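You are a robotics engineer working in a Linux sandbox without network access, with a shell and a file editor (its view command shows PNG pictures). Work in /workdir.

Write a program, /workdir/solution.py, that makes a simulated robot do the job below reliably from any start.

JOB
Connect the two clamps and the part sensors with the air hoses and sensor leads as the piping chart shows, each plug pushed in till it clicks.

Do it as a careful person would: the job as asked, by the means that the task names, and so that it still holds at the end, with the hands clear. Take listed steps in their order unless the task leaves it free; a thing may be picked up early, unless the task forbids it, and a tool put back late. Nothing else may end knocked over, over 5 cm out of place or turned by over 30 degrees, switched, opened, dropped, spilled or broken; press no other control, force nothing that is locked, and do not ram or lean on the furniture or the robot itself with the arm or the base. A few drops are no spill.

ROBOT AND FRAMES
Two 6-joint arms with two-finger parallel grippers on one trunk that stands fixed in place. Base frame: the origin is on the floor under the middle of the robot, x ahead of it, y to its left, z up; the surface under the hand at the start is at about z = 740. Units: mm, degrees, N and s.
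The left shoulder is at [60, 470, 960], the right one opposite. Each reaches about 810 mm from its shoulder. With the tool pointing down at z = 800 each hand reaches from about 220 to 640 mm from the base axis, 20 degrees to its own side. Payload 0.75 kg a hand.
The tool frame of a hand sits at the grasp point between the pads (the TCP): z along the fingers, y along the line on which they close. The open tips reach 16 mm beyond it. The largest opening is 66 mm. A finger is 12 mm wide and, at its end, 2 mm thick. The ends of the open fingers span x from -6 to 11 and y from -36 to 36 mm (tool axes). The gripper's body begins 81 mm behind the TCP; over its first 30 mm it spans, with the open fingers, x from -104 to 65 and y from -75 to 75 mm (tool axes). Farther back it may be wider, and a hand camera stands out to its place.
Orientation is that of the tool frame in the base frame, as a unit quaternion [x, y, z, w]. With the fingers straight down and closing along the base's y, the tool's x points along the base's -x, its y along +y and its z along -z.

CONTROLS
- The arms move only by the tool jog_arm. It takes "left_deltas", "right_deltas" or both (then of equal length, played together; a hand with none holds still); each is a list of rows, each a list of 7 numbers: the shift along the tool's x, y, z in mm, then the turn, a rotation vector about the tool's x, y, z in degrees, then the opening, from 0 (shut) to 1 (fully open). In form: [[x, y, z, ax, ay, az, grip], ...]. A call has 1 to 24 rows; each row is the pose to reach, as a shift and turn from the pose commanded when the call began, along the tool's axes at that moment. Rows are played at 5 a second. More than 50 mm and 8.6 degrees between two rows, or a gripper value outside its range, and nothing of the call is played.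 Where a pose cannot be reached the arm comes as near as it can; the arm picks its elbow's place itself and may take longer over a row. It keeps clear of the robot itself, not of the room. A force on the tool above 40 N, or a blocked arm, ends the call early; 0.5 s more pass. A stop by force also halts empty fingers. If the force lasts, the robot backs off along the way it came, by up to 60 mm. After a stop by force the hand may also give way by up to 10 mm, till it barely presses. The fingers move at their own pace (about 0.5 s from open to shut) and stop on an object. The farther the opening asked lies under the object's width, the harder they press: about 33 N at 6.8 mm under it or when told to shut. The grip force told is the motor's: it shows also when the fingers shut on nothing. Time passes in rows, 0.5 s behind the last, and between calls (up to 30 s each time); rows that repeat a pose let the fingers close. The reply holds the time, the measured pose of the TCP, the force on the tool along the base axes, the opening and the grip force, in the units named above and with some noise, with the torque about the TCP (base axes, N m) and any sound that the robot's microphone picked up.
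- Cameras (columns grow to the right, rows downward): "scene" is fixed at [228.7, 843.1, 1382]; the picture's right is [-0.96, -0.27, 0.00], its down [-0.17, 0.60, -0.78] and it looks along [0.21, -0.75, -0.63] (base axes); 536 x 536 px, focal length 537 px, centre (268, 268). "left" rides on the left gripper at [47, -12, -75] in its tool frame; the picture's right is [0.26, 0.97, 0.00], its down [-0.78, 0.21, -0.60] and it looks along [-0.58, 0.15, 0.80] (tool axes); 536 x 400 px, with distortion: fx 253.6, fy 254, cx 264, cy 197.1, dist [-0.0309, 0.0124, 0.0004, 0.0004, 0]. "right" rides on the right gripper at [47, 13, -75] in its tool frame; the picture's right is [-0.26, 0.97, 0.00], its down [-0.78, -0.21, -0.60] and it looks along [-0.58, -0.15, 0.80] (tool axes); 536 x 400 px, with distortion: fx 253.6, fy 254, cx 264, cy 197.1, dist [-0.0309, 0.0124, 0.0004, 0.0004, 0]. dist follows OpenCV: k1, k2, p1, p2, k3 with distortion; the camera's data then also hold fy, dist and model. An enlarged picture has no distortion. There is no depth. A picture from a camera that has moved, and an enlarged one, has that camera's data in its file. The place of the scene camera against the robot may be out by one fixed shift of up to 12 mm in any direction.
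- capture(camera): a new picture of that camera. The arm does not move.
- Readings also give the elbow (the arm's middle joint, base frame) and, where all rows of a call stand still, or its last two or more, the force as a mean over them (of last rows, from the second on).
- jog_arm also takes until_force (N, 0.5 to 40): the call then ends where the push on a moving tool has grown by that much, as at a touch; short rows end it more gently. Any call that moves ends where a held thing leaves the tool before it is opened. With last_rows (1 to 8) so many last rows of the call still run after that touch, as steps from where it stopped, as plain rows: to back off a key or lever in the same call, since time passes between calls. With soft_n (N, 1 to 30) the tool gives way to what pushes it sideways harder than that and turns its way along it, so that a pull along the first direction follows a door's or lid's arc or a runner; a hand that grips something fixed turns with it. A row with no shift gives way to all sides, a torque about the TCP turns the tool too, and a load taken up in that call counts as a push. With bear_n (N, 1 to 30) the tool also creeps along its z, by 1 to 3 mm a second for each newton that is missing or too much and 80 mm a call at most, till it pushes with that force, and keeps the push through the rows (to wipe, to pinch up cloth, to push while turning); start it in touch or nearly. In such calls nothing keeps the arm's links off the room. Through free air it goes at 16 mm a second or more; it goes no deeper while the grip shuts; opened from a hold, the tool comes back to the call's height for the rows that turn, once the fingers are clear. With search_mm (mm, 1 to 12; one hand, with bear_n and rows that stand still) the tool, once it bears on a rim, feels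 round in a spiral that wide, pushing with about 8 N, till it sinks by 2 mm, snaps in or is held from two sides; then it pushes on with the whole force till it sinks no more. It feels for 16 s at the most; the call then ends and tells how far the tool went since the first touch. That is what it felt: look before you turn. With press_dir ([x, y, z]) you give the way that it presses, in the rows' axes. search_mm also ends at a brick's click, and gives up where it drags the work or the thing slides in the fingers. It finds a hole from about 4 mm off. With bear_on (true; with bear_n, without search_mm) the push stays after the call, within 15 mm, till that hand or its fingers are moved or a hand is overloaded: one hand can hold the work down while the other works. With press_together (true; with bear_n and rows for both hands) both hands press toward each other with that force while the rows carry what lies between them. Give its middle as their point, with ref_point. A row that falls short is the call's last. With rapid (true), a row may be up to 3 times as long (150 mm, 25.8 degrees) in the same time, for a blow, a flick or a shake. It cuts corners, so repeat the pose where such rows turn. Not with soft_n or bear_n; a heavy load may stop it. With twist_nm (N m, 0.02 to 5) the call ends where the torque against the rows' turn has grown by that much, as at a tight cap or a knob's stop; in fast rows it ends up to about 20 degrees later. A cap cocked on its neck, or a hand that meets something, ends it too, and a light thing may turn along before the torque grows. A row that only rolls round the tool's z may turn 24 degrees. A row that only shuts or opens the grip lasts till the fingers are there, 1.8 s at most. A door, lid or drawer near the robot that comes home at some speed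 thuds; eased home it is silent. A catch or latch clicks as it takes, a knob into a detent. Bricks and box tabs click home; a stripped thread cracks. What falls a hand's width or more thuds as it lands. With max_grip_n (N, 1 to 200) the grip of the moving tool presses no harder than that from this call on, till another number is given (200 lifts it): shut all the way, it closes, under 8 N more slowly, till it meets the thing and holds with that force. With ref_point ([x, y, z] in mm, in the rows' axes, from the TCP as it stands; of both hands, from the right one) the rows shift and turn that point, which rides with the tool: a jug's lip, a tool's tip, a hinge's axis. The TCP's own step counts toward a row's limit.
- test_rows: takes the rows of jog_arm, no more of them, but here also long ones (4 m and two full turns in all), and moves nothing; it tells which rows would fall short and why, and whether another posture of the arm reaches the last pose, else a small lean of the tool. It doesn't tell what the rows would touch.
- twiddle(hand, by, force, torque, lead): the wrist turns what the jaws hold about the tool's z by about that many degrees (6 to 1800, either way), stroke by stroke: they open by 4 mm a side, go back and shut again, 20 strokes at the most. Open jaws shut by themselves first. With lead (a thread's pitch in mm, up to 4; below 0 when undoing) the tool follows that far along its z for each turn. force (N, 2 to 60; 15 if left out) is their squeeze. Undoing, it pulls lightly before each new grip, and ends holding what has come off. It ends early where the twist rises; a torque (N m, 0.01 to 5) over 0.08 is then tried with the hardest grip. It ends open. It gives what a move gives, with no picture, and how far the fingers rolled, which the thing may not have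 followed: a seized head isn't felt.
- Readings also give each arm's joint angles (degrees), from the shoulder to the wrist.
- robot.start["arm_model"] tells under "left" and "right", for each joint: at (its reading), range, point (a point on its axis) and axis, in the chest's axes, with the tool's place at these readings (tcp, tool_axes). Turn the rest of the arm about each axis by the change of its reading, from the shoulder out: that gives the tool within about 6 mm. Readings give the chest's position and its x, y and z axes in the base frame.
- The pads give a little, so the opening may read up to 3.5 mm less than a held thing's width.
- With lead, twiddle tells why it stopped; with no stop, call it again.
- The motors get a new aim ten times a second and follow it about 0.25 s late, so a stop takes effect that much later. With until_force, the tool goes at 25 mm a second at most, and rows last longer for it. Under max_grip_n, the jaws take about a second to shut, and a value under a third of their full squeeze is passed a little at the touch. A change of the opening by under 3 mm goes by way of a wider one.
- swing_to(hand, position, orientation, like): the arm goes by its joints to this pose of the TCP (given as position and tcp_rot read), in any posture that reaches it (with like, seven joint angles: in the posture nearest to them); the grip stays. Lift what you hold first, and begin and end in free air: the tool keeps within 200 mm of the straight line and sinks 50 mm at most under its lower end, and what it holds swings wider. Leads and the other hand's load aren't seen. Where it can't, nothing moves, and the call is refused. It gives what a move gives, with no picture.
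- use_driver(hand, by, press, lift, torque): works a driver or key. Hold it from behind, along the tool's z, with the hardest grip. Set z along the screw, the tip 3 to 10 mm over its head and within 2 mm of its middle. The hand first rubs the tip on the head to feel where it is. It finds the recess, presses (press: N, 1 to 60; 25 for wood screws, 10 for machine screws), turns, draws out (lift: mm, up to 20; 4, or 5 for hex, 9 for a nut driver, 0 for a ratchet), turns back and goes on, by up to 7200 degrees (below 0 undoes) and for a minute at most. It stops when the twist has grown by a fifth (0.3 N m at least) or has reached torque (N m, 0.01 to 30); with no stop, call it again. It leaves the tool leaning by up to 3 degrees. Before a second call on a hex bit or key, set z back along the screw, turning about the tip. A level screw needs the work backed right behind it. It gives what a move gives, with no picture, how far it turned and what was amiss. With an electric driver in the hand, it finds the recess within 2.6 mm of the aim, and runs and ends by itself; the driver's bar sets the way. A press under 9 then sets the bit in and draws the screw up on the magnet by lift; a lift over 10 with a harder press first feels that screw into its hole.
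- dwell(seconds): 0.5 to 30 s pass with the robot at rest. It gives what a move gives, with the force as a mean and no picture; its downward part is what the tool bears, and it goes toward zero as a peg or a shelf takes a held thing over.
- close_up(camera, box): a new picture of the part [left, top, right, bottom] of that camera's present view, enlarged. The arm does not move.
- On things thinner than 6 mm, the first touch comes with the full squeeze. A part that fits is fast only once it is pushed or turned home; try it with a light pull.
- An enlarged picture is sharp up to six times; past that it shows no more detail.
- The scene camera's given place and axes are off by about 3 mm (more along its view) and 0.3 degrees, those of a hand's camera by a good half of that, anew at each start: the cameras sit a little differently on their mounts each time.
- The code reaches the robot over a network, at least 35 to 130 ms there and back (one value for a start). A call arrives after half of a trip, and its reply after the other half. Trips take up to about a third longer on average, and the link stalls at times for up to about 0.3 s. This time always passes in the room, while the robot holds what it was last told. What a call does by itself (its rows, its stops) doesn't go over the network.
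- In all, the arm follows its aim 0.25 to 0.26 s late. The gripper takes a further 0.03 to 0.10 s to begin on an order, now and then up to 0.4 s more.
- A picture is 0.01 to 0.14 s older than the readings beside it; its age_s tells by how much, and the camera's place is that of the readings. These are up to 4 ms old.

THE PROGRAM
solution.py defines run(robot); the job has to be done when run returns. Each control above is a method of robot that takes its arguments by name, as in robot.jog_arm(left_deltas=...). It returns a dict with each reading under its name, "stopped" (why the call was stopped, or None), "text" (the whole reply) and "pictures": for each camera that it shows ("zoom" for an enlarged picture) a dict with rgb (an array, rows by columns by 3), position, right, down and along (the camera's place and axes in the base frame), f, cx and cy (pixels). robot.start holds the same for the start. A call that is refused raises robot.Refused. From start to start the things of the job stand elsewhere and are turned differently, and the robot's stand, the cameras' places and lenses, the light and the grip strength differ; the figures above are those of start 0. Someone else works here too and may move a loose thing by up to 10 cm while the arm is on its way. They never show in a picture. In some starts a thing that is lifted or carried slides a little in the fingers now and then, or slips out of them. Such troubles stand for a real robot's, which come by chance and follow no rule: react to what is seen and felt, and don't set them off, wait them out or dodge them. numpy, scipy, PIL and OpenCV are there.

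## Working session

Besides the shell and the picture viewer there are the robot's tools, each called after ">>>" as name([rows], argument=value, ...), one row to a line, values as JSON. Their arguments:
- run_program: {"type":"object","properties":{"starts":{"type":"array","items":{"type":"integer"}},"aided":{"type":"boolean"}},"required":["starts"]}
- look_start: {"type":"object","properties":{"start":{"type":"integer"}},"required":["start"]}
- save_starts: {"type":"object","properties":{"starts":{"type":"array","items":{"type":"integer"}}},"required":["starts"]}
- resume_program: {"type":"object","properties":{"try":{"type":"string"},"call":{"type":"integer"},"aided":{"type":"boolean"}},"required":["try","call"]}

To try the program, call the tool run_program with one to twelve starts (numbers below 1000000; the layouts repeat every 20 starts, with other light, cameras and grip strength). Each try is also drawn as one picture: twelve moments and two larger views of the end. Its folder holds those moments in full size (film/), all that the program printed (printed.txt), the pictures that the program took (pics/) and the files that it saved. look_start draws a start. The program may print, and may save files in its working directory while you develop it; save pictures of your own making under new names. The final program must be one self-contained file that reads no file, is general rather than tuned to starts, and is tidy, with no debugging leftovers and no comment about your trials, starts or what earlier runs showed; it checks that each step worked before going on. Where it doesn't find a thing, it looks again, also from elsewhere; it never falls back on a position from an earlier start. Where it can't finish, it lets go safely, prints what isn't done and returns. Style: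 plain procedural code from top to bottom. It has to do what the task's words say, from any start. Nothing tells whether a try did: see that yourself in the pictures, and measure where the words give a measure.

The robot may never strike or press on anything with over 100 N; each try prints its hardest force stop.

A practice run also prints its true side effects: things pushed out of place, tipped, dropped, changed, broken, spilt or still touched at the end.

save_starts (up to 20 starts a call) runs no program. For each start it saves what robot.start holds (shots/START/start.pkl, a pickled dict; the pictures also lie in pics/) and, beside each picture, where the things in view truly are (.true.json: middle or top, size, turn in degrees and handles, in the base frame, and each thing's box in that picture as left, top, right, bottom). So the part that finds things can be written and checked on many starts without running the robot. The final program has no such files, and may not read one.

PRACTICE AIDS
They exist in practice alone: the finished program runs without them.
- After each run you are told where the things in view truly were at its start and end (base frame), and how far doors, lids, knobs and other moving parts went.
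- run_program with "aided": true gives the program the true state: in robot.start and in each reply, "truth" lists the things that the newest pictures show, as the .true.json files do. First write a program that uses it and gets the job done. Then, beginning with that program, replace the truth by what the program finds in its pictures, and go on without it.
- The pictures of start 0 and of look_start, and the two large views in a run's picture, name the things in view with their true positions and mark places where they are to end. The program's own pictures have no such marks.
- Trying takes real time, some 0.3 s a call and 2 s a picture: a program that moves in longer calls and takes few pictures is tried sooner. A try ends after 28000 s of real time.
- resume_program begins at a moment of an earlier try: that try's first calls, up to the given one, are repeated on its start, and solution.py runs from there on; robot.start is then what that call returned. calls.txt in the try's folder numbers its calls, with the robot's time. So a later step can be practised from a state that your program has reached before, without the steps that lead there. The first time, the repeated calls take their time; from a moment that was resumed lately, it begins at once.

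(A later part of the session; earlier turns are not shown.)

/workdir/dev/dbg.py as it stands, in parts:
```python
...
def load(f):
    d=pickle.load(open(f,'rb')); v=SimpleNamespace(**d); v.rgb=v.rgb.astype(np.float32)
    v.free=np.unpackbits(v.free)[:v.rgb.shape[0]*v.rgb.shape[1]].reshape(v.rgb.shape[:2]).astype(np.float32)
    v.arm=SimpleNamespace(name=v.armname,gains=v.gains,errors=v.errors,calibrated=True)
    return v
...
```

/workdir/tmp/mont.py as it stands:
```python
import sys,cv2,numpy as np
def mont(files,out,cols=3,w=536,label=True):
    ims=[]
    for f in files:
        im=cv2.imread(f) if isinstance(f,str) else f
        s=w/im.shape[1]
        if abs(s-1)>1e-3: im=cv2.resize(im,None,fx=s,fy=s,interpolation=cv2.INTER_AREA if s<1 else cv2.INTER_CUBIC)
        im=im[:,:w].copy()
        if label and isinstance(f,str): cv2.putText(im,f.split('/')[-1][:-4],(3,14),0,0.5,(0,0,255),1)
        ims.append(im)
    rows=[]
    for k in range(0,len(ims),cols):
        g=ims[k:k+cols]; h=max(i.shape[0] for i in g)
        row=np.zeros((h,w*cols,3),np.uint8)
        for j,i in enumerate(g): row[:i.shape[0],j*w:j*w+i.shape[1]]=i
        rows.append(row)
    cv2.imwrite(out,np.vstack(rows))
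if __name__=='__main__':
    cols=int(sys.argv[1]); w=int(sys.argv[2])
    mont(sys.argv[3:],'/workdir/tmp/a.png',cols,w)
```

```bash
cd /workdir; cat dev/src/50_travel.py dev/src/60_plugs.py dev/src/70_handle.py dev/src/90_run.py; cat dev/dbg.py dev/aided012.py tmp/v.py
```

```text
# ---------------------------------------------------------------- keeping clear, and looking about

HIGH = 1000.0
FINGERTIP = [(-2, 0, 16), (8, 0, 16), (-2, 2, 16), (8, 2, 16)]
FINGER = [(x, y, z) for z, low, high, thick in ((0, -6, 11, 6), (-18, -15, 16, 12), (-36, -24, 21, 18), (-55, -33, 27, 24))
          for x in (low, high) for y in (0, thick)]
BODY = ([(x, y, z) for x in (-33, 27) for y in (0, 19, 38, 57, 75) for z in (-81, -112)]
        + [(x, y, z) for x, z in ((65, -72), (65, -92), (45, -60), (-104, -96), (-85, -90), (-60, -90), (-104, -125))
           for y in (0, 24)] + [(x, 35, z) for x in (-35, 35) for z in (-150, -200)])


def hand_points(opening):
    """Points on the outside of the hand, the eight on the fingertips first."""
    half = np.vstack([np.array(FINGERTIP + FINGER) + opening / 2 * Y, BODY])
    return np.stack([half, half * [1, -1, 1]], 1).reshape(-1, 3)


def box_gap(points, boxes):
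    x, y, z = (points[..., axis, None] for axis in range(3))
    x0, x1, y0, y1, top = np.array(boxes, float).T
    return np.maximum(np.maximum(np.maximum(x0 - x, x - x1), np.maximum(y0 - y, y - y1)), z - top).min(-1)


def free_space(cell, points):
    """Distance from points to the stand, the plate's blocks, the chart and the plugs that are in."""
    boxes = [(x0, x1, *sorted((side * y0, side * y1)), top) for x0, x1, y0, y1, top in BLOCKS for side in (1, -1)]
    for name, (x, y) in SOCKETS.items():
        boxes.append((x - 10, x + 10, y - 10, y + 10, 125 if name in cell.seated else SOCKET_TOP))
    return np.minimum(box_gap(apply(inverse(cell.plate), points), boxes), box_gap(points, [STAND]))


def clearance(cell, tools, opening):
    """How near the hand comes to fixed things at these poses. The fingertips may brush the table."""
    points = np.einsum("...ij,pj->...pi", tools[..., :3, :3], hand_points(opening)) + tools[..., None, :3, 3]
    height = points[..., 2] - cell.place[2]
    height[..., :24] += 10
    return np.minimum(free_space(cell, points), height).min(-1)


def raised(arm, q, height):
    """The posture with the tool straight above where it is at q, at that height if it is not higher."""
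    tool = forward(arm, q)
    for rise in np.linspace(0, max(0.0, height - tool[2, 3]), 5)[1:]:
        higher, room = backward(arm, shifted(tool, rise * Z), np.sign(q[4]))
        if room < 0 or np.abs(higher - q).max() > 0.7:
            higher = np.clip(polish(arm, q, shifted(tool, rise * Z), 3, 5), *arm.limits.T)
        q = higher
    return q


def travel(cell, arm, goal):
    """Takes the empty hand to a posture: up, across above the lines, and down."""
    for height in HIGH + np.array([-10, 30, 70, 110]):
        up, over = raised(arm, arm.true_q, height), raised(arm, goal, height)
        tools = forward(arm, joint_path(arm, up, over, 20))
        if (hand_points(arm.opening) @ tools[:, 2, :3].T + tools[:, 2, 3]).min() > HIGH - 45:
            break
    drive(cell, arm, [up, over, goal])
    if length(arm.tool[:3, 3] - forward(arm, goal)[:3, 3]) > 30:
        raise Trouble(f"the {arm.name} arm did not get to its place")


def park(cell, arm):
    """Puts the hand out of the way, high up at its own side."""
    place = np.array([300, SIDES[arm.name] * 500, 1110])
    if length(arm.tool[:3, 3] - place) > 40:
        travel(cell, arm, backward(arm, pose(attitude(0, 0), place), 1)[0])


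def make_way(cell, arm):
    for other in cell.arms.values():
        if other is not arm:
            park(cell, other)


def joint_travel(begin, end):
    """A measure of the effort of going from one posture to another, in radians."""
    return np.abs(end - begin).max(-1) + 0.3 * np.abs(end - begin).sum(-1) + 0.7 * (begin[..., 4] * end[..., 4] < 0)


def sight_lines(arm, tools, points):
    """For each tool pose and each point: the way from the camera to it, and how well it would show (0 to 1)."""
    cameras = tools @ arm.mount
    ways = points - cameras[:, None, :3, 3]
    seen = ways @ cameras[:, :3, :3]
    u, v = SIDES[arm.name] * seen[..., 0] / np.maximum(seen[..., 2], 1), seen[..., 1] / np.maximum(seen[..., 2], 1)
    free = (v < np.maximum(-0.36, -0.23 + 0.47 * (u - 0.34)) * (u > -0.28) - 0.36 * (u <= -0.28)) | (
        (u > -0.26 - 0.54 * np.maximum(v + 0.2, 0)) & (u < 0.24 + 0.18 * np.maximum(v, 0)))
    free &= (np.abs(u) < 0.98) & (np.abs(v) < 0.73)
    return unit(ways), free * np.minimum(1, 340 / length(ways)) ** 2


def viewpoints(arm, points, leans):
    """Postures high over the points that the arm can take, with their sight lines."""
    middle = points.mean(0)
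    places = np.mgrid[-240:181:60, -320:321:80, :1].reshape(3, -1).T + (middle[0], middle[1], HIGH)
    turns = np.array([attitude(heading, lean) for heading in range(-150, 151, 30) for lean in leans])
    tools = pose(turns[:, None], places[places[:, 0] > 200]).reshape(-1, 4, 4)
    q, room = backward(arm, tools, 1)
    usable = (room > 8) & (q[:, 4] > 0.25)
    return q[usable], *sight_lines(arm, tools[usable], points)


def view_from(cell, arm, q):
    make_way(cell, arm)
    arm.opening = FULL_OPENING
    travel(cell, arm, q)
    return take_view(cell, arm)


def survey(cell, points, count, earlier=()):
    """Takes pictures from above, chosen so that each of the points shows from two places at least."""
    choices = [(arm, *viewpoints(arm, points, (-38, -20, 0))) for arm in cell.arms.values()]
    views = list(earlier)
    for _ in range(count):
        offers = []
        for arm, q, ways, shows in choices:
            worth, cover = shows.copy(), np.zeros(len(points))
            for view in views:
                seen = sample(view.free, project(view, points)) > 0.9
                parallax = length(np.cross(ways, unit(points - view.pose[:3, 3])))
                worth *= np.where(seen, np.minimum(1, parallax / 0.3), 1)
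                cover += seen
            worth = (worth * np.where(cover < 2, 1, 0.3)).mean(1) - 0.03 * joint_travel(arm.true_q, q)
            if len(q):
                offers.append((worth.max() - 0.15 * (bool(views) and views[-1].arm is not arm), arm, q[worth.argmax()]))
        views.append(view_from(cell, *max(offers, key=lambda offer: offer[0])[1:]))
        sight_plate(cell, views[-1])
    return views


def learn_arm(cell, arm):
    """Finds the plate with this arm's camera and learns the arm's errors from views of it in varied postures."""
    labels = np.array([(x - 10, y, LABEL_TOP) for x, y in SOCKETS.values()])
    tried = []
    for _ in range(10):
        q, _, shows = viewpoints(arm, apply(cell.plate, labels), (-38, -15, 10))
        worth = np.minimum(shows.mean(1) / (0.45 if cell.sightings[arm.name] else 1), 1)
        for earlier in tried:
            worth = worth * np.minimum(1, 0.1 + length(q - earlier) / 1.8)
        tried.append(q[(worth - 0.03 * joint_travel(arm.true_q, q)).argmax()])
        view = view_from(cell, arm, tried[-1])
        if sight_plate(cell, view):
            balance_colours(cell, view)
        if len(cell.sightings[arm.name]) == 5:
            break
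    if len(cell.sightings[arm.name]) < 3:
        raise Trouble(f"the {arm.name} camera sees too little of the plate")
    arm.calibrated = True


def close_view(cell, arm, point, size):
    """An enlarged picture of so many mm round a point."""
    seen = apply(inverse(arm.tool @ arm.mount), point)
    half = float(np.clip(arm.focal * size / 2 / seen[2], 45, 200))
    u, v = np.clip(arm.focal * seen[:2] / seen[2] + arm.centre, half, (536 - half, 400 - half))
    return take_view(cell, arm, [float(u - half), float(v - half), float(u + half), float(v + half)])

PLUGS = {"yellow": SimpleNamespace(stem=12.0), "blue": SimpleNamespace(stem=14.0), "black": SimpleNamespace(stem=14.0)}


# ---------------------------------------------------------------- taking a plug and pushing it in

GRIP_POINT = np.array([3.0, 0.0, 10.0])  # where the fingers hold a plug's body, in the tool's frame
GRIP_BACK = 18.0  # how far that place lies behind the plug's shoulder
PICK_OPENING, RELEASE_OPENING = 32.0, 27.0
STAND_OFF = 45.0
HEADINGS = np.arange(-60, 61, 10)


def grip_pose(point, axis, side, lean):
    """The tool holding a plug at that point. It comes from that side, at the angle lean to the plug's axis."""
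    cos, sin = np.cos(np.radians(lean))[..., None], np.sin(np.radians(lean))[..., None]
    forth, front = cos * axis - sin * side, sin * axis + cos * side
    rotation = np.stack([front, np.cross(forth, front), forth], -1)
    return pose(rotation, point - rotation @ GRIP_POINT)


def backed_off(tool, distance):
    return shifted(tool, -distance * tool[..., :3, 2])


def posture_cost(q, room):
    """Grows near the joints' limits and near a straight wrist."""
    return (np.where(room < 1.5, 1e3, np.maximum(0, 12 - room) / 8) + np.maximum(0, 0.3 - np.abs(q[..., 4])) * 6)


def nearness_cost(gap):
    return np.maximum(0, 8 - gap) * 0.15 + np.maximum(0, 2 - gap) * 1.5


def seat_options(cell, arm, held, socket):
    """Tool poses that seat a plug held so, one for each heading and bend of the wrist: pose, posture and cost."""
    upright = grip_pose(np.zeros(3), -Z, -turn((np.radians(HEADINGS) + cell.place[3])[:, None] * Z) @ X, np.array(90.0))
    forth = unit(Z - held.axis * held.axis[2])
    tools = shifted(upright, socket_point(cell, socket) - upright[:, :3, 3]) @ inverse(
        pose(np.stack([held.axis, np.cross(forth, held.axis), forth], 1), held.point))
    cost = nearness_cost(clearance(cell, tools, RELEASE_OPENING)) + (HEADINGS / 30) ** 2
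    options = []
    for branch in (1, -1):
        q, room = backward(arm, np.array([tools, shifted(tools, 30 * Z)]), branch)
        options.append((tools, q[0], cost + posture_cost(q, room).max(0)))
    return [np.concatenate(column) for column in zip(*options)]


def plan_grip(cell, plug, socket, only=None):
    """The best way to take a plug so that it can be seated in that socket: arm, lean, side, posture and cost."""
    upper, level = across(plug.axis)
    rolls = np.radians(np.r_[-30:31:6, 45:316:15])
    sides = np.cos(rolls)[:, None] * upper + np.sin(rolls)[:, None] * level
    best = SimpleNamespace(cost=np.inf)
    for lean in (50.0, 56.0, 62.0, 68.0):
        tools = grip_pose(plug.point - GRIP_BACK * plug.axis, plug.axis, sides, np.array(lean))
        both = np.array([tools, backed_off(tools, STAND_OFF)])
        cost = nearness_cost(clearance(cell, both, PICK_OPENING).min(0)) + abs(lean - 58) / 25
        cost += 12 * tools[:, 2, 1] ** 2 + 4 * np.maximum(0, tools[:, 2, 2] + 0.5)
        axis = np.array([np.sin(np.radians(lean)), 0, np.cos(np.radians(lean))])
        held = SimpleNamespace(point=GRIP_POINT + GRIP_BACK * axis, axis=axis)
        for arm in [only] if only else cell.arms.values():
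            _, seat_q, seat_cost = seat_options(cell, arm, held, socket)
            for branch in (1, -1):
                q, room = backward(arm, both, branch)
                total = cost + posture_cost(q, room).max(0) + (1.5 if only else 0.1) * joint_travel(arm.true_q, q[1])
                total += (seat_cost + 0.4 * joint_travel(q[0][:, None], seat_q)).min(1)
                at = total.argmin()
                if total[at] < best.cost:
                    best = SimpleNamespace(cost=total[at], arm=arm, lean=lean, side=sides[at], q=q[1, at], tool=tools[at])
    return best


def settle(cell, arm, goal, tolerance, tries=3):
    """Moves till the grip point is that near to where the goal has it."""
    for _ in range(tries):
        if length(apply(arm.tool, GRIP_POINT) - apply(goal, GRIP_POINT)) < tolerance:
            break
        nudge(cell, arm, goal)


def carry(cell, arm, held, socket):
    """Lifts the plug, turns it upright and brings it to its socket from the front."""
    tools, q, cost = seat_options(cell, arm, held, socket)
    at = (cost + 0.4 * joint_travel(arm.true_q, q)).argmin()
    if cost[at] > 100:
        raise Trouble("the socket is out of reach for this hold")
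    hover = shifted(tools[at], (PLUGS[SOCKET_COLOUR[socket]].stem + 14) * Z)
    porch = shifted(hover, 25 * Z - (SOCKETS[socket][0] + 105) * cell.plate[:3, 0])
    hover_q = polish(arm, q[at], hover, rounds=8)
    porch_q = np.clip(polish(arm, hover_q, porch, rounds=8), *arm.limits.T)
    for height in (850, 875, 900, 930):
        up, over = raised(arm, arm.true_q, height), raised(arm, porch_q, height)
        if clearance(cell, forward(arm, joint_path(arm, up, over, 20)), 16).min() > 12:
            break
    drive(cell, arm, [up, over, porch_q, hover_q], 22)
    return tools[at]


def upright_goal(held, tool, tip):
    """The tool pose nearest to this one that has the held plug upright with its tip at that point."""
    rotation = turn(np.cross(tool[:3, :3] @ held.axis, -Z)) @ tool[:3, :3]
    return pose(rotation, tip - rotation @ (held.point + PLUGS[held.colour].stem * held.axis))


def push_home(cell, arm):
    """Feels for the hole and presses the plug down; tells whether it clicked."""
    down = arm.tool[:3, :3].T @ -Z
    reply = jog(cell, arm, np.array([arm.aim] * 5), bear_n=15, search_mm=5, press_dir=down.tolist())
    return any(sound in str(reply.get("heard")) for sound in ("snap", "click"))


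def withdraw(cell, arm):
    """Lets go of a plug at the plate and backs out to the front."""
    set_opening(cell, arm, RELEASE_OPENING)
    back = backed_off(arm.tool, 45)
    depth = apply(inverse(cell.plate), back[:3, 3])[0]
    front = shifted(back, 15 * Z - (depth + 125) * cell.plate[:3, 0])
    back_q = np.clip(polish(arm, arm.true_q, back, rounds=8), *arm.limits.T)
    drive(cell, arm, [back_q, np.clip(polish(arm, back_q, front, rounds=8), *arm.limits.T)], 20)


def new_cell(robot):
    start = robot.start
    cell = SimpleNamespace(robot=robot, arms={name: new_arm(start, name) for name in SIDES}, seated={},
                           sightings={name: [] for name in SIDES}, place=np.array([540, 0, TABLE, 0.0]))
    cell.plate = plate_pose(cell.place)
    take_reply(cell, start)
    for name, arm in cell.arms.items():
        picture = start["pictures"][name]
        axes = Rotation.from_matrix(np.array([picture["right"], picture["down"], picture["along"]]).T).as_matrix()
        arm.mount = inverse(forward(arm, arm.q)) @ pose(axes, picture["position"])
        arm.focal, arm.centre = picture["f"], np.array([picture["cx"], picture["cy"]])
    return cell
"""dev helpers: logging wrappers"""
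import sys,os,pickle,time,threading,copy
import numpy as np
import main as M
from main import *
np.set_printoptions(suppress=True,precision=1,linewidth=200)
def watchdog(sec):
    def f():
        print('WATCHDOG'); sys.stdout.flush(); os._exit(3)
    t=threading.Timer(sec,f); t.daemon=True; t.start()
S=SimpleNamespace(n=0,calls=0,truth=None,log=None,tag='',t0=time.time())
def log(*a):
    if S.log is None: S.log=open('log.txt','w')
    print(f'[c{S.calls} v{S.n} {time.time()-S.t0:.0f}s]',*a,file=S.log); S.log.flush()
class Proxy:
    def __init__(s,robot): s._r=robot; s.start=robot.start; s.Refused=robot.Refused
    def __getattr__(s,name):
        f=getattr(s._r,name)
        def g(**kw):
            S.calls+=1; r=f(**kw)
            if r.get('truth'): S.truth=r['truth']['things'] if isinstance(r['truth'],dict) else r['truth']
            if r.get('stopped') or r.get('heard'): log('  reply',name,r.get('stopped'),'| heard',r.get('heard'),[v for k,v in r.items() if 'went since' in k])
            return r
        return g
def strip(view):
    d={k:v for k,v in vars(view).items() if k in('q','mount','focal','centre','bend','pose','rims','name','truth','tag','tool','plate','seated')}
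    d['rgb']=view.rgb.astype(np.uint8); d['armname']=view.arm.name; d['gains']=view.arm.gains; d['errors']=view.arm.errors.copy()
    d['free']=np.packbits(view.free>0.5)
    return d
def save(view): pickle.dump(strip(view),open(f'v{view.name:03d}.pkl','wb'))
def load(f):
    d=pickle.load(open(f,'rb')); v=SimpleNamespace(**d); v.rgb=v.rgb.astype(np.float32)
    v.free=np.unpackbits(v.free)[:v.rgb.shape[0]*v.rgb.shape[1]].reshape(v.rgb.shape[:2]).astype(np.float32)
    v.arm=SimpleNamespace(name=v.armname,gains=v.gains,errors=v.errors,calibrated=True)
    return v
def hook():
    tv,sp,dr=M.take_view,M.sight_plate,M.drive
    def take_view(cell,arm,box=None):
        S.truth=None; v=tv(cell,arm,box); S.n+=1; v.name=S.n; v.truth=S.truth; v.tag=S.tag; v.tool=arm.tool.copy(); v.plate=cell.plate.copy(); v.seated=list(cell.seated); save(v); return v
    def sight_plate(cell,view):
        old=view.pose.copy(); t=time.process_time(); ok=sp(cell,view); d=twist(inverse(old)@view.pose); view.plate=cell.plate.copy()
        log('  sight',view.arm.name,'rims',view.rims,ok,'moved',np.degrees(d[:3]).round(2).tolist(),d[3:].round(1).tolist(),f'{time.process_time()-t:.1f}s'); save(view); return ok
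    def drive(cell,arm,postures,pace=40.0):
        a=arm.tool[:3,3].copy(); dr(cell,arm,postures,pace); g=forward(arm,postures[-1])
        log('  drive',arm.name,g[:3,3].round().tolist(),'len',round(length(g[:3,3]-a)),'err',(arm.tool[:3,3]-g[:3,3]).round(1).tolist(),'dq',np.degrees(arm.true_q-postures[-1]).round(2).tolist(),'q',np.degrees(arm.true_q).round().tolist(),'F',cell.reply[arm.name+'_wrist_force'])
    M.take_view,M.sight_plate,M.drive=take_view,sight_plate,drive
def truth_lines(t):
    """[(colour,[plug,plug])], plug: point (shoulder), axis"""
    out=[]; t=t or []
    for k,x in enumerate(t):
        if 'corners' in x and 'plug' not in x['name'] and x['name'].split()[0] in PLUGS:
            c=x['name'].split()[0]; ps=[]
            for y in t[k+1:k+3]:
                if 'plug' not in y['name']: break
                ce=np.array(y['centre'],float); co=np.array(x['corners'],float); half=y['size'][2]/2
                d=length(co-ce); e=co[np.abs(d-(half-2)).argmin()]; a=unit(ce-e)
                if np.abs(d-(half-2)).min()>5: continue
                ct=np.cos(np.radians(y['tilt'])); 
                if abs(ct)<0.9: a=np.r_[unit(a[:2])*np.sqrt(1-ct*ct),-ct]
                ps.append(SimpleNamespace(colour=c,axis=a,point=ce+a*(half-PLUGS[c].stem),centre=ce,tilt=y['tilt']))
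            out.append((c,ps))
    return out
def scene(cell,name,around=None,size=None):
    p0=cell.robot.start['pictures']['scene']
    if around is None: r=cell.robot.capture(camera='scene'); p=r['pictures']['scene']
    else:
        d=np.array(around)-p0['position']; z=d@p0['along']; u=p0['cx']+p0['f']*(d@p0['right'])/z; v=p0['cy']+p0['f']*(d@p0['down'])/z; h=min(267,p0['f']*size/2/z)
        u=np.clip(u,h,536-h); v=np.clip(v,h,536-h)
        r=cell.robot.close_up(camera='scene',box=[float(u-h),float(v-h),float(u+h),float(v+h)]); p=r['pictures']['zoom']
    cv2.imwrite(f's{S.calls:04d}_{name}.png',p['rgb'][:,:,::-1])
def dump_state(cell):
    pickle.dump((cell.sightings,cell.place,{n:(a.errors,a.gains) for n,a in cell.arms.items()},cell.seated),open(f'state{S.calls:04d}.pkl','wb'))
def load_state(cell,f):
    cell.sightings,cell.place,d,cell.seated=pickle.load(open(f,'rb')); cell.plate=plate_pose(cell.place)
    for n,a in cell.arms.items(): a.errors,a.gains=d[n]; a.calibrated=True
    take_reply(cell,cell.reply)
import sys; sys.path.insert(0,'/workdir/dev')
from dbg import *
def nearest(t,c,pt):
    ps=[p for cc,l in truth_lines(t) if cc==c for p in l]
    return min(ps,key=lambda p:length(p.point-pt),default=None)
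def in_hand(arm,c,t):
    p=nearest(t,c,apply(arm.tool,GRIP_POINT)); I=inverse(arm.tool)
    h=SimpleNamespace(colour=c,point=apply(I,p.point),axis=I[:3,:3]@p.axis)
    log('in hand',h.point,(h.axis*100),'lean',np.degrees(np.arctan2(h.axis[0],h.axis[2])).round(),'width',arm.width,'tilt',p.tilt)
    return h
def connect(cell,p,socket):
    c=p.colour; g=M.plan_grip(cell,p,socket); arm=g.arm
    log('PICK',c,socket,apply(inverse(cell.plate),p.point),'axis',p.axis.round(2).tolist(),'cost',round(g.cost,1),arm.name,g.lean,g.side.round(2).tolist())
    if g.cost>50: raise Trouble('no plan')
    M.make_way(cell,arm); arm.opening=FULL_OPENING; M.travel(cell,arm,g.q)
    S.tag='pre '+c; v=M.close_view(cell,arm,p.point-10*p.axis,80); p=nearest(v.truth,c,p.point)
    tool=grip_pose(p.point-GRIP_BACK*p.axis,p.axis,unit(g.side-p.axis*(g.side@p.axis)),np.array(g.lean))
    arm.opening=PICK_OPENING; M.nudge(cell,arm,backed_off(tool,22)); M.nudge(cell,arm,tool,8); M.settle(cell,arm,tool,2,2)
    M.set_opening(cell,arm,0.0)
    M.nudge(cell,arm,shifted(arm.tool,40*Z),15)
    S.tag='held '+c; v=M.take_view(cell,arm,[180,50,350,220]); held=in_hand(arm,c,v.truth)
    if not 10<arm.width<19: raise Trouble('missed')
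    seat=M.carry(cell,arm,held,socket)
    for attempt in range(3):
        S.tag='hover '+c; v=M.take_view(cell,arm,[134,0,402,200]); held=in_hand(arm,c,v.truth); M.sight_plate(cell,v)
        goal=upright_goal(held,arm.tool,socket_point(cell,socket)+2*Z)
        M.nudge(cell,arm,shifted(goal,6*Z)); M.nudge(cell,arm,goal,6); M.settle(cell,arm,goal,2,1)
        S.tag='low '+c; v=M.take_view(cell,arm,[134,0,402,200]); q=nearest(v.truth,c,socket_point(cell,socket)); log('tip off',q.point+PLUGS[c].stem*q.axis-socket_point(cell,socket),'tilt',q.tilt)
        ok=M.push_home(cell,arm)
        S.tag='in '+c; v=M.take_view(cell,arm,[134,0,402,200]); q=nearest(v.truth,c,socket_point(cell,socket)); log('PUSHED',ok,q.centre-socket_point(cell,socket),q.tilt)
        if ok: break
        M.nudge(cell,arm,shifted(arm.tool,16*Z))
    else: raise Trouble('no click')
    cell.seated[socket]=c; M.withdraw(cell,arm)
    S.tag='after '+c; M.take_view(cell,arm)
def run(robot):
    watchdog(1800); hook()
    cell=M.new_cell(Proxy(robot))
    for arm in cell.arms.values(): M.learn_arm(cell,arm)
    log('place',cell.place[:3],np.degrees(cell.place[3]))
    for sname,c,dev,mid in CHART:
        side=SIDES[sname]
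        for socket in (dev,mid):
          try:
            dump_state(cell)
            pts=apply(cell.plate,np.mgrid[-290:-19:30,0:521:40,8:9].reshape(3,-1).T*[1,side,1])
            S.tag='survey'; views=M.survey(cell,pts,2 if socket==dev else 3)
            scene(cell,socket.replace(' ',''),apply(cell.plate,np.array([-80,side*220,60])),650)
            lines=[l for cc,l in truth_lines(S.truth)+sum([truth_lines(v.truth) for v in views],[]) if cc==c and len(l)==2]
            loc=lambda p: apply(inverse(cell.plate),p.point)*[1,side,1]
            if socket==dev:
                lines=[l for l in lines if all(p.tilt>20 for p in l) and loc(l[0])[1]+loc(l[1])[1]>0]
                l=max(lines,key=lambda l:loc(l[0])[0]+loc(l[1])[0]); p=min(l,key=lambda p:loc(p)[1])
            else:
                l=[l for l in lines if min(length(p.point-socket_point(cell,dev)) for p in l)<8][0]; p=max(l,key=lambda p:length(p.point-socket_point(cell,dev)))
            connect(cell,p,socket)
          except (Trouble,IndexError,ValueError,AttributeError) as e:
            log('TROUBLE',repr(e)); scene(cell,'trouble')
            for arm in cell.arms.values():
                if arm.opening<20: M.set_opening(cell,arm,30)
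            break
    for arm in cell.arms.values(): M.park(cell,arm)
    scene(cell,'end',apply(cell.plate,np.array([0,0,100])),750); print(cell.seated)
import sys,pickle,cv2,glob
sys.path.insert(0,'/workdir/tmp')
from mont import mont
cols=int(sys.argv[1]); w=int(sys.argv[2]); ims=[]
for a in sys.argv[3:]:
    if ':' in a: run,a=a.split(':')
    for n in a.split(','):
        if n.startswith('s'):
            f=glob.glob(f'/workdir/runs/{run}/s{int(n[1:]):04d}*.png')[0]; im=cv2.imread(f); t=f.split('/')[-1][:-4]
        else:
            p=pickle.load(open(f'/workdir/runs/{run}/v{int(n):03d}.pkl','rb')); im=p['rgb'][:,:,::-1].copy(); t=f"{n} {p['armname'][0]} {p['tag']}"
        cv2.putText(im,f"{run[-2:]} {t}",(3,14),0,0.5,(0,0,255),1); ims.append(im)
mont(ims,'/workdir/tmp/a.png',cols,w)
```

```bash
cd /workdir; python3 - <<'E'
import pickle,glob
for r in ['012_start0','012_start5','012_start10']:
    print(r,[(int(f[-7:-4]),pickle.load(open(f,'rb'))['tag']) for f in sorted(glob.glob(f'runs/{r}/v*.pkl'))][10:60])
E
python3 tmp/v.py 3 520 012_start0:13,14,15,16,17,18
```

```text
012_start0 [(11, 'survey'), (12, 'survey'), (13, 'pre yellow'), (14, 'held yellow'), (15, 'hover yellow'), (16, 'low yellow'), (17, 'in yellow'), (18, 'hover yellow'), (19, 'low yellow'), (20, 'in yellow'), (21, 'hover yellow'), (22, 'low yellow'), (23, 'in yellow'), (24, 'survey'), (25, 'survey'), (26, 'survey'), (27, 'survey'), (28, 'survey'), (29, 'survey'), (30, 'survey'), (31, 'survey'), (32, 'pre blue'), (33, 'survey'), (34, 'survey'), (35, 'pre blue'), (36, 'held blue'), (37, 'hover blue'), (38, 'low blue'), (39, 'in blue'), (40, 'hover blue'), (41, 'low blue'), (42, 'in blue'), (43, 'hover blue'), (44, 'low blue'), (45, 'in blue'), (46, 'survey'), (47, 'survey'), (48, 'pre black'), (49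, 'held black'), (50, 'hover black'), (51, 'low black'), (52, 'in black'), (53, 'hover black'), (54, 'low black'), (55, 'in black'), (56, 'after black'), (57, 'survey'), (58, 'survey'), (59, 'survey'), (60, 'pre black')]
012_start5 [(11, 'survey'), (12, 'survey'), (13, 'pre yellow'), (14, 'held yellow'), (15, 'hover yellow'), (16, 'low yellow'), (17, 'in yellow'), (18, 'hover yellow'), (19, 'low yellow'), (20, 'in yellow'), (21, 'hover yellow'), (22, 'low yellow'), (23, 'in yellow'), (24, 'survey'), (25, 'survey'), (26, 'survey'), (27, 'survey'), (28, 'pre yellow'), (29, 'held yellow'), (30, 'hover yellow'), (31, 'low yellow'), (32, 'in yellow'), (33, 'hover yellow'), (34, 'low yellow'), (35, 'in yellow'), (36, 'hover yellow'), (37, 'low yellow'), (38, 'in yellow'), (39, 'survey'), (40, 'survey'), (41, 'survey'), (42, 'survey'), (43, 'pre blue'), (44, 'survey'), (45, 'survey'), (46, 'pre blue'), (47, 'held blue'), (48, 'hover blue'), (49, 'low blue'), (50, 'in blue'), (51, 'hover blue'), (52, 'low blue'), (53, 'in blue'), (54, 'after blue'), (55, 'survey'), (56, 'survey'), (57, 'survey'), (58, 'pre blue'), (59, 'held blue'), (60, 'hover blue')]
012_start10 [(11, 'survey'), (12, 'survey'), (13, 'pre yellow'), (14, 'held yellow'), (15, 'hover yellow'), (16, 'low yellow'), (17, 'in yellow'), (18, 'hover yellow'), (19, 'low yellow'), (20, 'in yellow'), (21, 'hover yellow'), (22, 'low yellow'), (23, 'in yellow'), (24, 'survey'), (25, 'survey'), (26, 'survey'), (27, 'survey'), (28, 'pre yellow'), (29, 'held yellow'), (30, 'survey'), (31, 'survey'), (32, 'survey'), (33, 'survey'), (34, 'pre blue'), (35, 'held blue'), (36, 'hover blue'), (37, 'low blue'), (38, 'in blue'), (39, 'hover blue'), (40, 'low blue'), (41, 'in blue'), (42, 'hover blue'), (43, 'low blue'), (44, 'in blue'),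 (45, 'survey'), (46, 'survey'), (47, 'pre blue'), (48, 'held blue'), (49, 'survey'), (50, 'survey'), (51, 'pre black'), (52, 'held black'), (53, 'hover black'), (54, 'low black'), (55, 'in black'), (56, 'hover black'), (57, 'low black'), (58, 'in black'), (59, 'hover black'), (60, 'low black')]
```

View /workdir/tmp/a.png

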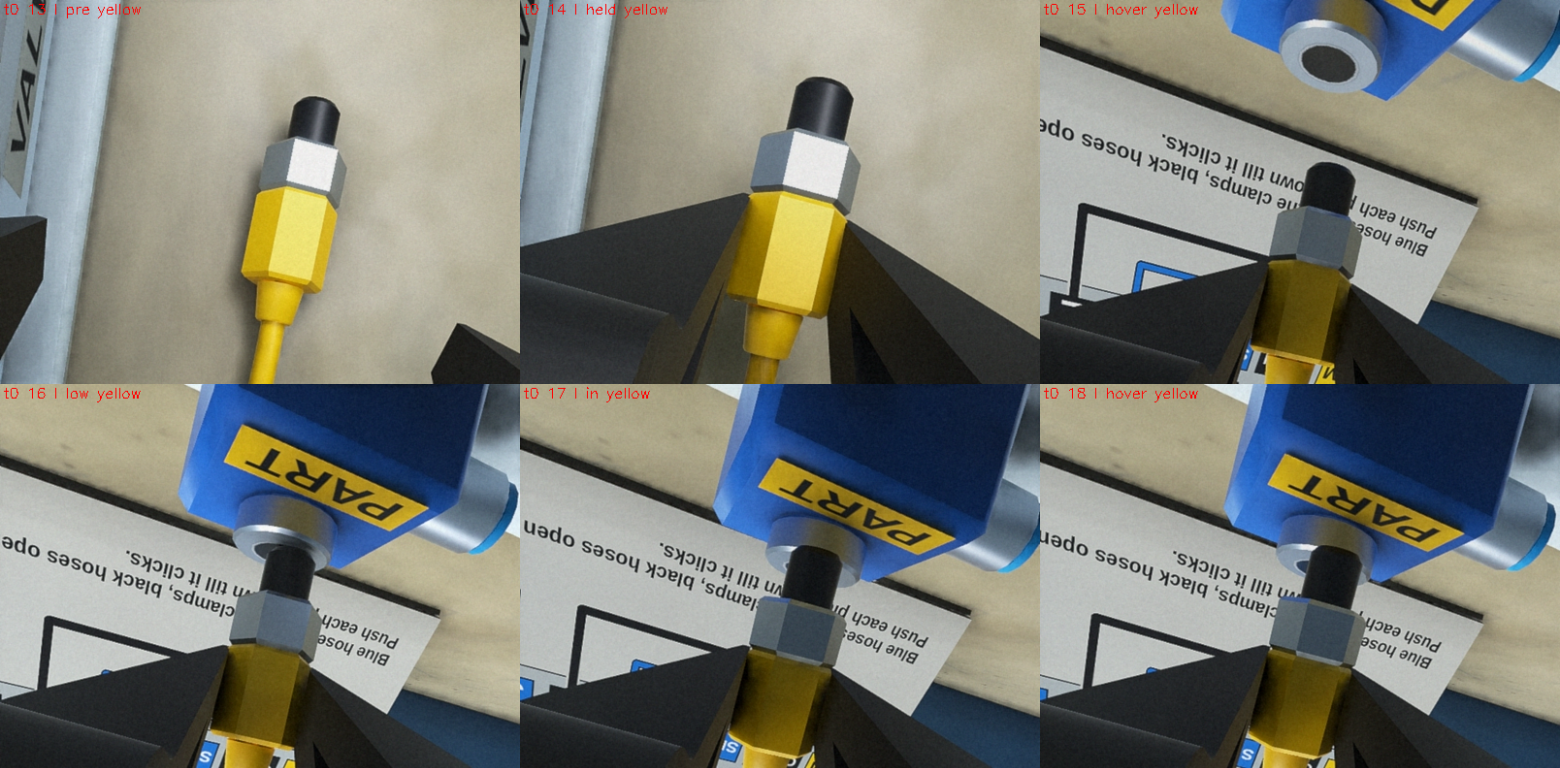

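```bash
cd /workdir; python3 tmp/v.py 3 520 012_start0:35,36,37,38,39,48,49,50,51 012_start5:46,47,48
```

```text
(no output)
```

View /workdir/tmp/a.png

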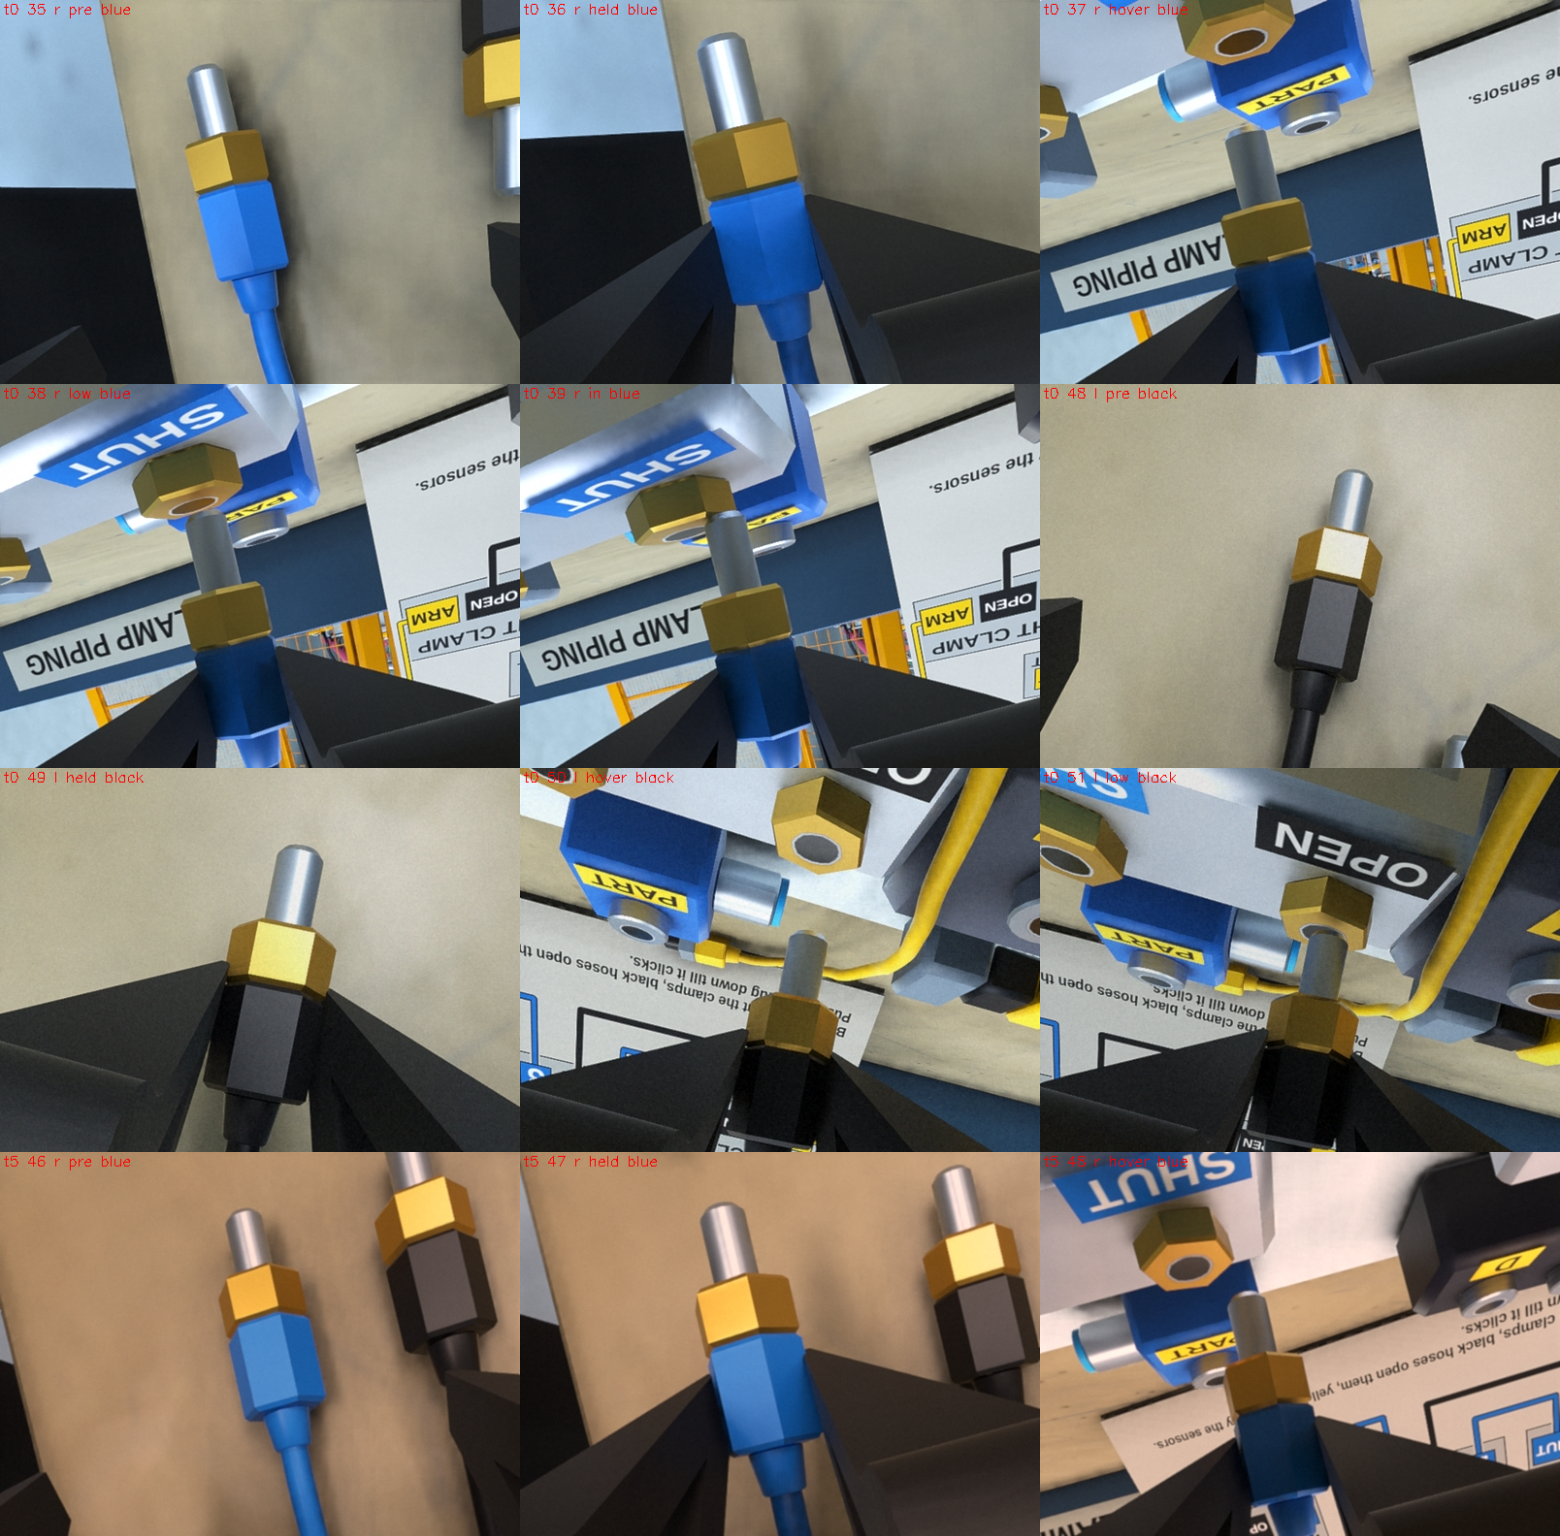

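```bash
cd /workdir; python3 - <<'E'
import sys; sys.path.insert(0,'dev'); sys.path.insert(0,'tmp')
from dbg import *
v=load('runs/012_start0/v014.pkl'); print(v.rgb.shape,v.focal,v.centre)
for t in v.truth:
    if 'plug' in t['name']: print(t)
v=load('runs/012_start0/v036.pkl'); print(v.rgb.shape,v.focal,v.centre)
for t in v.truth:
    if 'plug' in t['name']: print(t)
v=load('runs/012_start0/v016.pkl'); print(v.rgb.shape,v.focal,v.centre)
ims=[]
for r,n,b in [('012_start0',14,(190,50,400,400)),('012_start0',36,(150,10,360,360)),('012_start0',49,(180,60,390,410))]:
    v=load(f'runs/{r}/v{n:03d}.pkl'); s=v.rgb.shape[1]/520
    x0,y0,x1,y1=[int(a*s) for a in b]
    ims.append(cv2.resize(v.rgb[y0:y1,x0:x1,::-1].astype(np.uint8),(540,900),interpolation=cv2.INTER_CUBIC))
cv2.imwrite('tmp/a.png',np.hstack(ims))
import json,glob
print(open(sorted(glob.glob('runs/012_start0/pics/*.json'))[20]).read()[:900])
E
```

```text
(396, 536, 3) [584.6 584.6] [265.2 342.2]
{'name': 'blue hose plug', 'centre': [262.0, 462.0, 748.0], 'size': [16.0, 18.0, 50.0], 'yaw': -80.0, 'tilt': 90, 'foot_top_z': [740.0, 756.0]}
{'name': 'blue hose plug', 'centre': [256.0, 112.0, 748.0], 'size': [16.0, 18.0, 50.0], 'yaw': -119.0, 'tilt': 90, 'foot_top_z': [740.0, 756.0]}
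{'name': 'black hose plug', 'centre': [302.0, 413.0, 748.0], 'size': [16.0, 18.0, 50.0], 'yaw': -129.0, 'tilt': 90, 'foot_top_z': [740.0, 756.0]}
{'name': 'black hose plug', 'centre': [290.0, 63.0, 748.0], 'size': [16.0, 18.0, 50.0], 'yaw': -74.0, 'tilt': 90, 'foot_top_z': [740.0, 756.0]}
{'name': 'yellow sensor plug', 'centre': [372.0, 469.0, 748.0], 'size': [15.0, 18.0, 46.0], 'yaw': 102.0, 'tilt': 90, 'foot_top_z': [740.0, 755.0]}
{'name': 'yellow sensor plug', 'centre': [412.0, 113.0, 749.0], 'size': [15.0, 18.0, 46.0], 'yaw': -80.0, 'tilt': 84, 'foot_top_z': [739.0, 759.0]}
{'name': 'yellow sensor plug', 'centre': [411.0, 375.0, 748.0], 'size': [15.0, 18.0, 46.0], 'yaw': 117.0, 'tilt': 90, 'foot_top_z': [740.0, 755.0]}
{'name': 'yellow sensor plug', 'centre': [395.0, 21.0, 776.0], 'size': [15.0, 18.0, 46.0], 'yaw': -72.0, 'tilt': 89, 'foot_top_z': [768.0, 784.0]}
{'name': 'blue hose plug', 'centre': [233.0, 46.0, 748.0], 'size': [16.0, 18.0, 50.0], 'yaw': -75.0, 'tilt': 90, 'foot_top_z': [740.0, 756.0]}
{'name': 'blue hose plug', 'centre': [265.0, -302.0, 748.0], 'size': [16.0, 18.0, 50.0], 'yaw': -110.0, 'tilt': 90, 'foot_top_z': [740.0, 756.0]}
(396, 536, 3) [584.6 584.6] [265.2 342.2]
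{'name': 'blue hose plug', 'centre': [262.0, 462.0, 748.0], 'size': [16.0, 18.0, 50.0], 'yaw': 91.0, 'tilt': 90, 'foot_top_z': [740.0, 756.0]}
{'name': 'blue hose plug', 'centre': [257.0, 112.0, 748.0], 'size': [16.0, 18.0, 50.0], 'yaw': 110.0, 'tilt': 90, 'foot_top_z': [740.0, 756.0]}
{'name': 'black hose plug', 'centre': [302.0, 413.0, 748.0], 'size': [16.0, 18.0, 50.0], 'yaw': -141.0, 'tilt': 90, 'foot_top_z': [740.0, 756.0]}
{'name': 'black hose plug', 'centre': [290.0, 63.0, 748.0], 'size': [16.0, 18.0, 50.0], 'yaw': -53.0, 'tilt': 90, 'foot_top_z': [740.0, 756.0]}
{'name': 'yellow sensor plug', 'centre': [390.0, 470.0, 748.0], 'size': [15.0, 18.0, 46.0], 'yaw': -55.0, 'tilt': 90, 'foot_top_z': [740.0, 755.0]}
{'name': 'yellow sensor plug', 'centre': [425.0, 119.0, 748.0], 'size': [15.0, 18.0, 46.0], 'yaw': -96.0, 'tilt': 90, 'foot_top_z': [740.0, 755.0]}
{'name': 'yellow sensor plug', 'centre': [381.0, 216.0, 755.0], 'size': [15.0, 18.0, 46.0], 'yaw': -46.0, 'tilt': 60, 'foot_top_z': [734.0, 777.0]}
{'name': 'yellow sensor plug', 'centre': [676.0, 174.0, 748.0], 'size': [15.0, 18.0, 46.0], 'yaw': 7.0, 'tilt': 90, 'foot_top_z': [737.0, 760.0]}
{'name': 'blue hose plug', 'centre': [229.0, 46.0, 764.0], 'size': [16.0, 18.0, 50.0], 'yaw': 6.0, 'tilt': 90, 'foot_top_z': [755.0, 774.0]}
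{'name': 'blue hose plug', 'centre': [264.0, -301.0, 748.0], 'size': [16.0, 18.0, 50.0], 'yaw': -175.0, 'tilt': 90, 'foot_top_z': [740.0, 756.0]}
(396, 536, 3) [492.9 492.9] [259.7 389.4]
{"position": [447.1, 141.8, 818.2], "right": [-0.305, 0.9168, -0.2577], "down": [-0.139, 0.2249, 0.9644], "along": [0.9422, 0.33, 0.0589], "f": 492.9, "cx": 260.2, "cy": 389.9, "age_s": 0.098}
```

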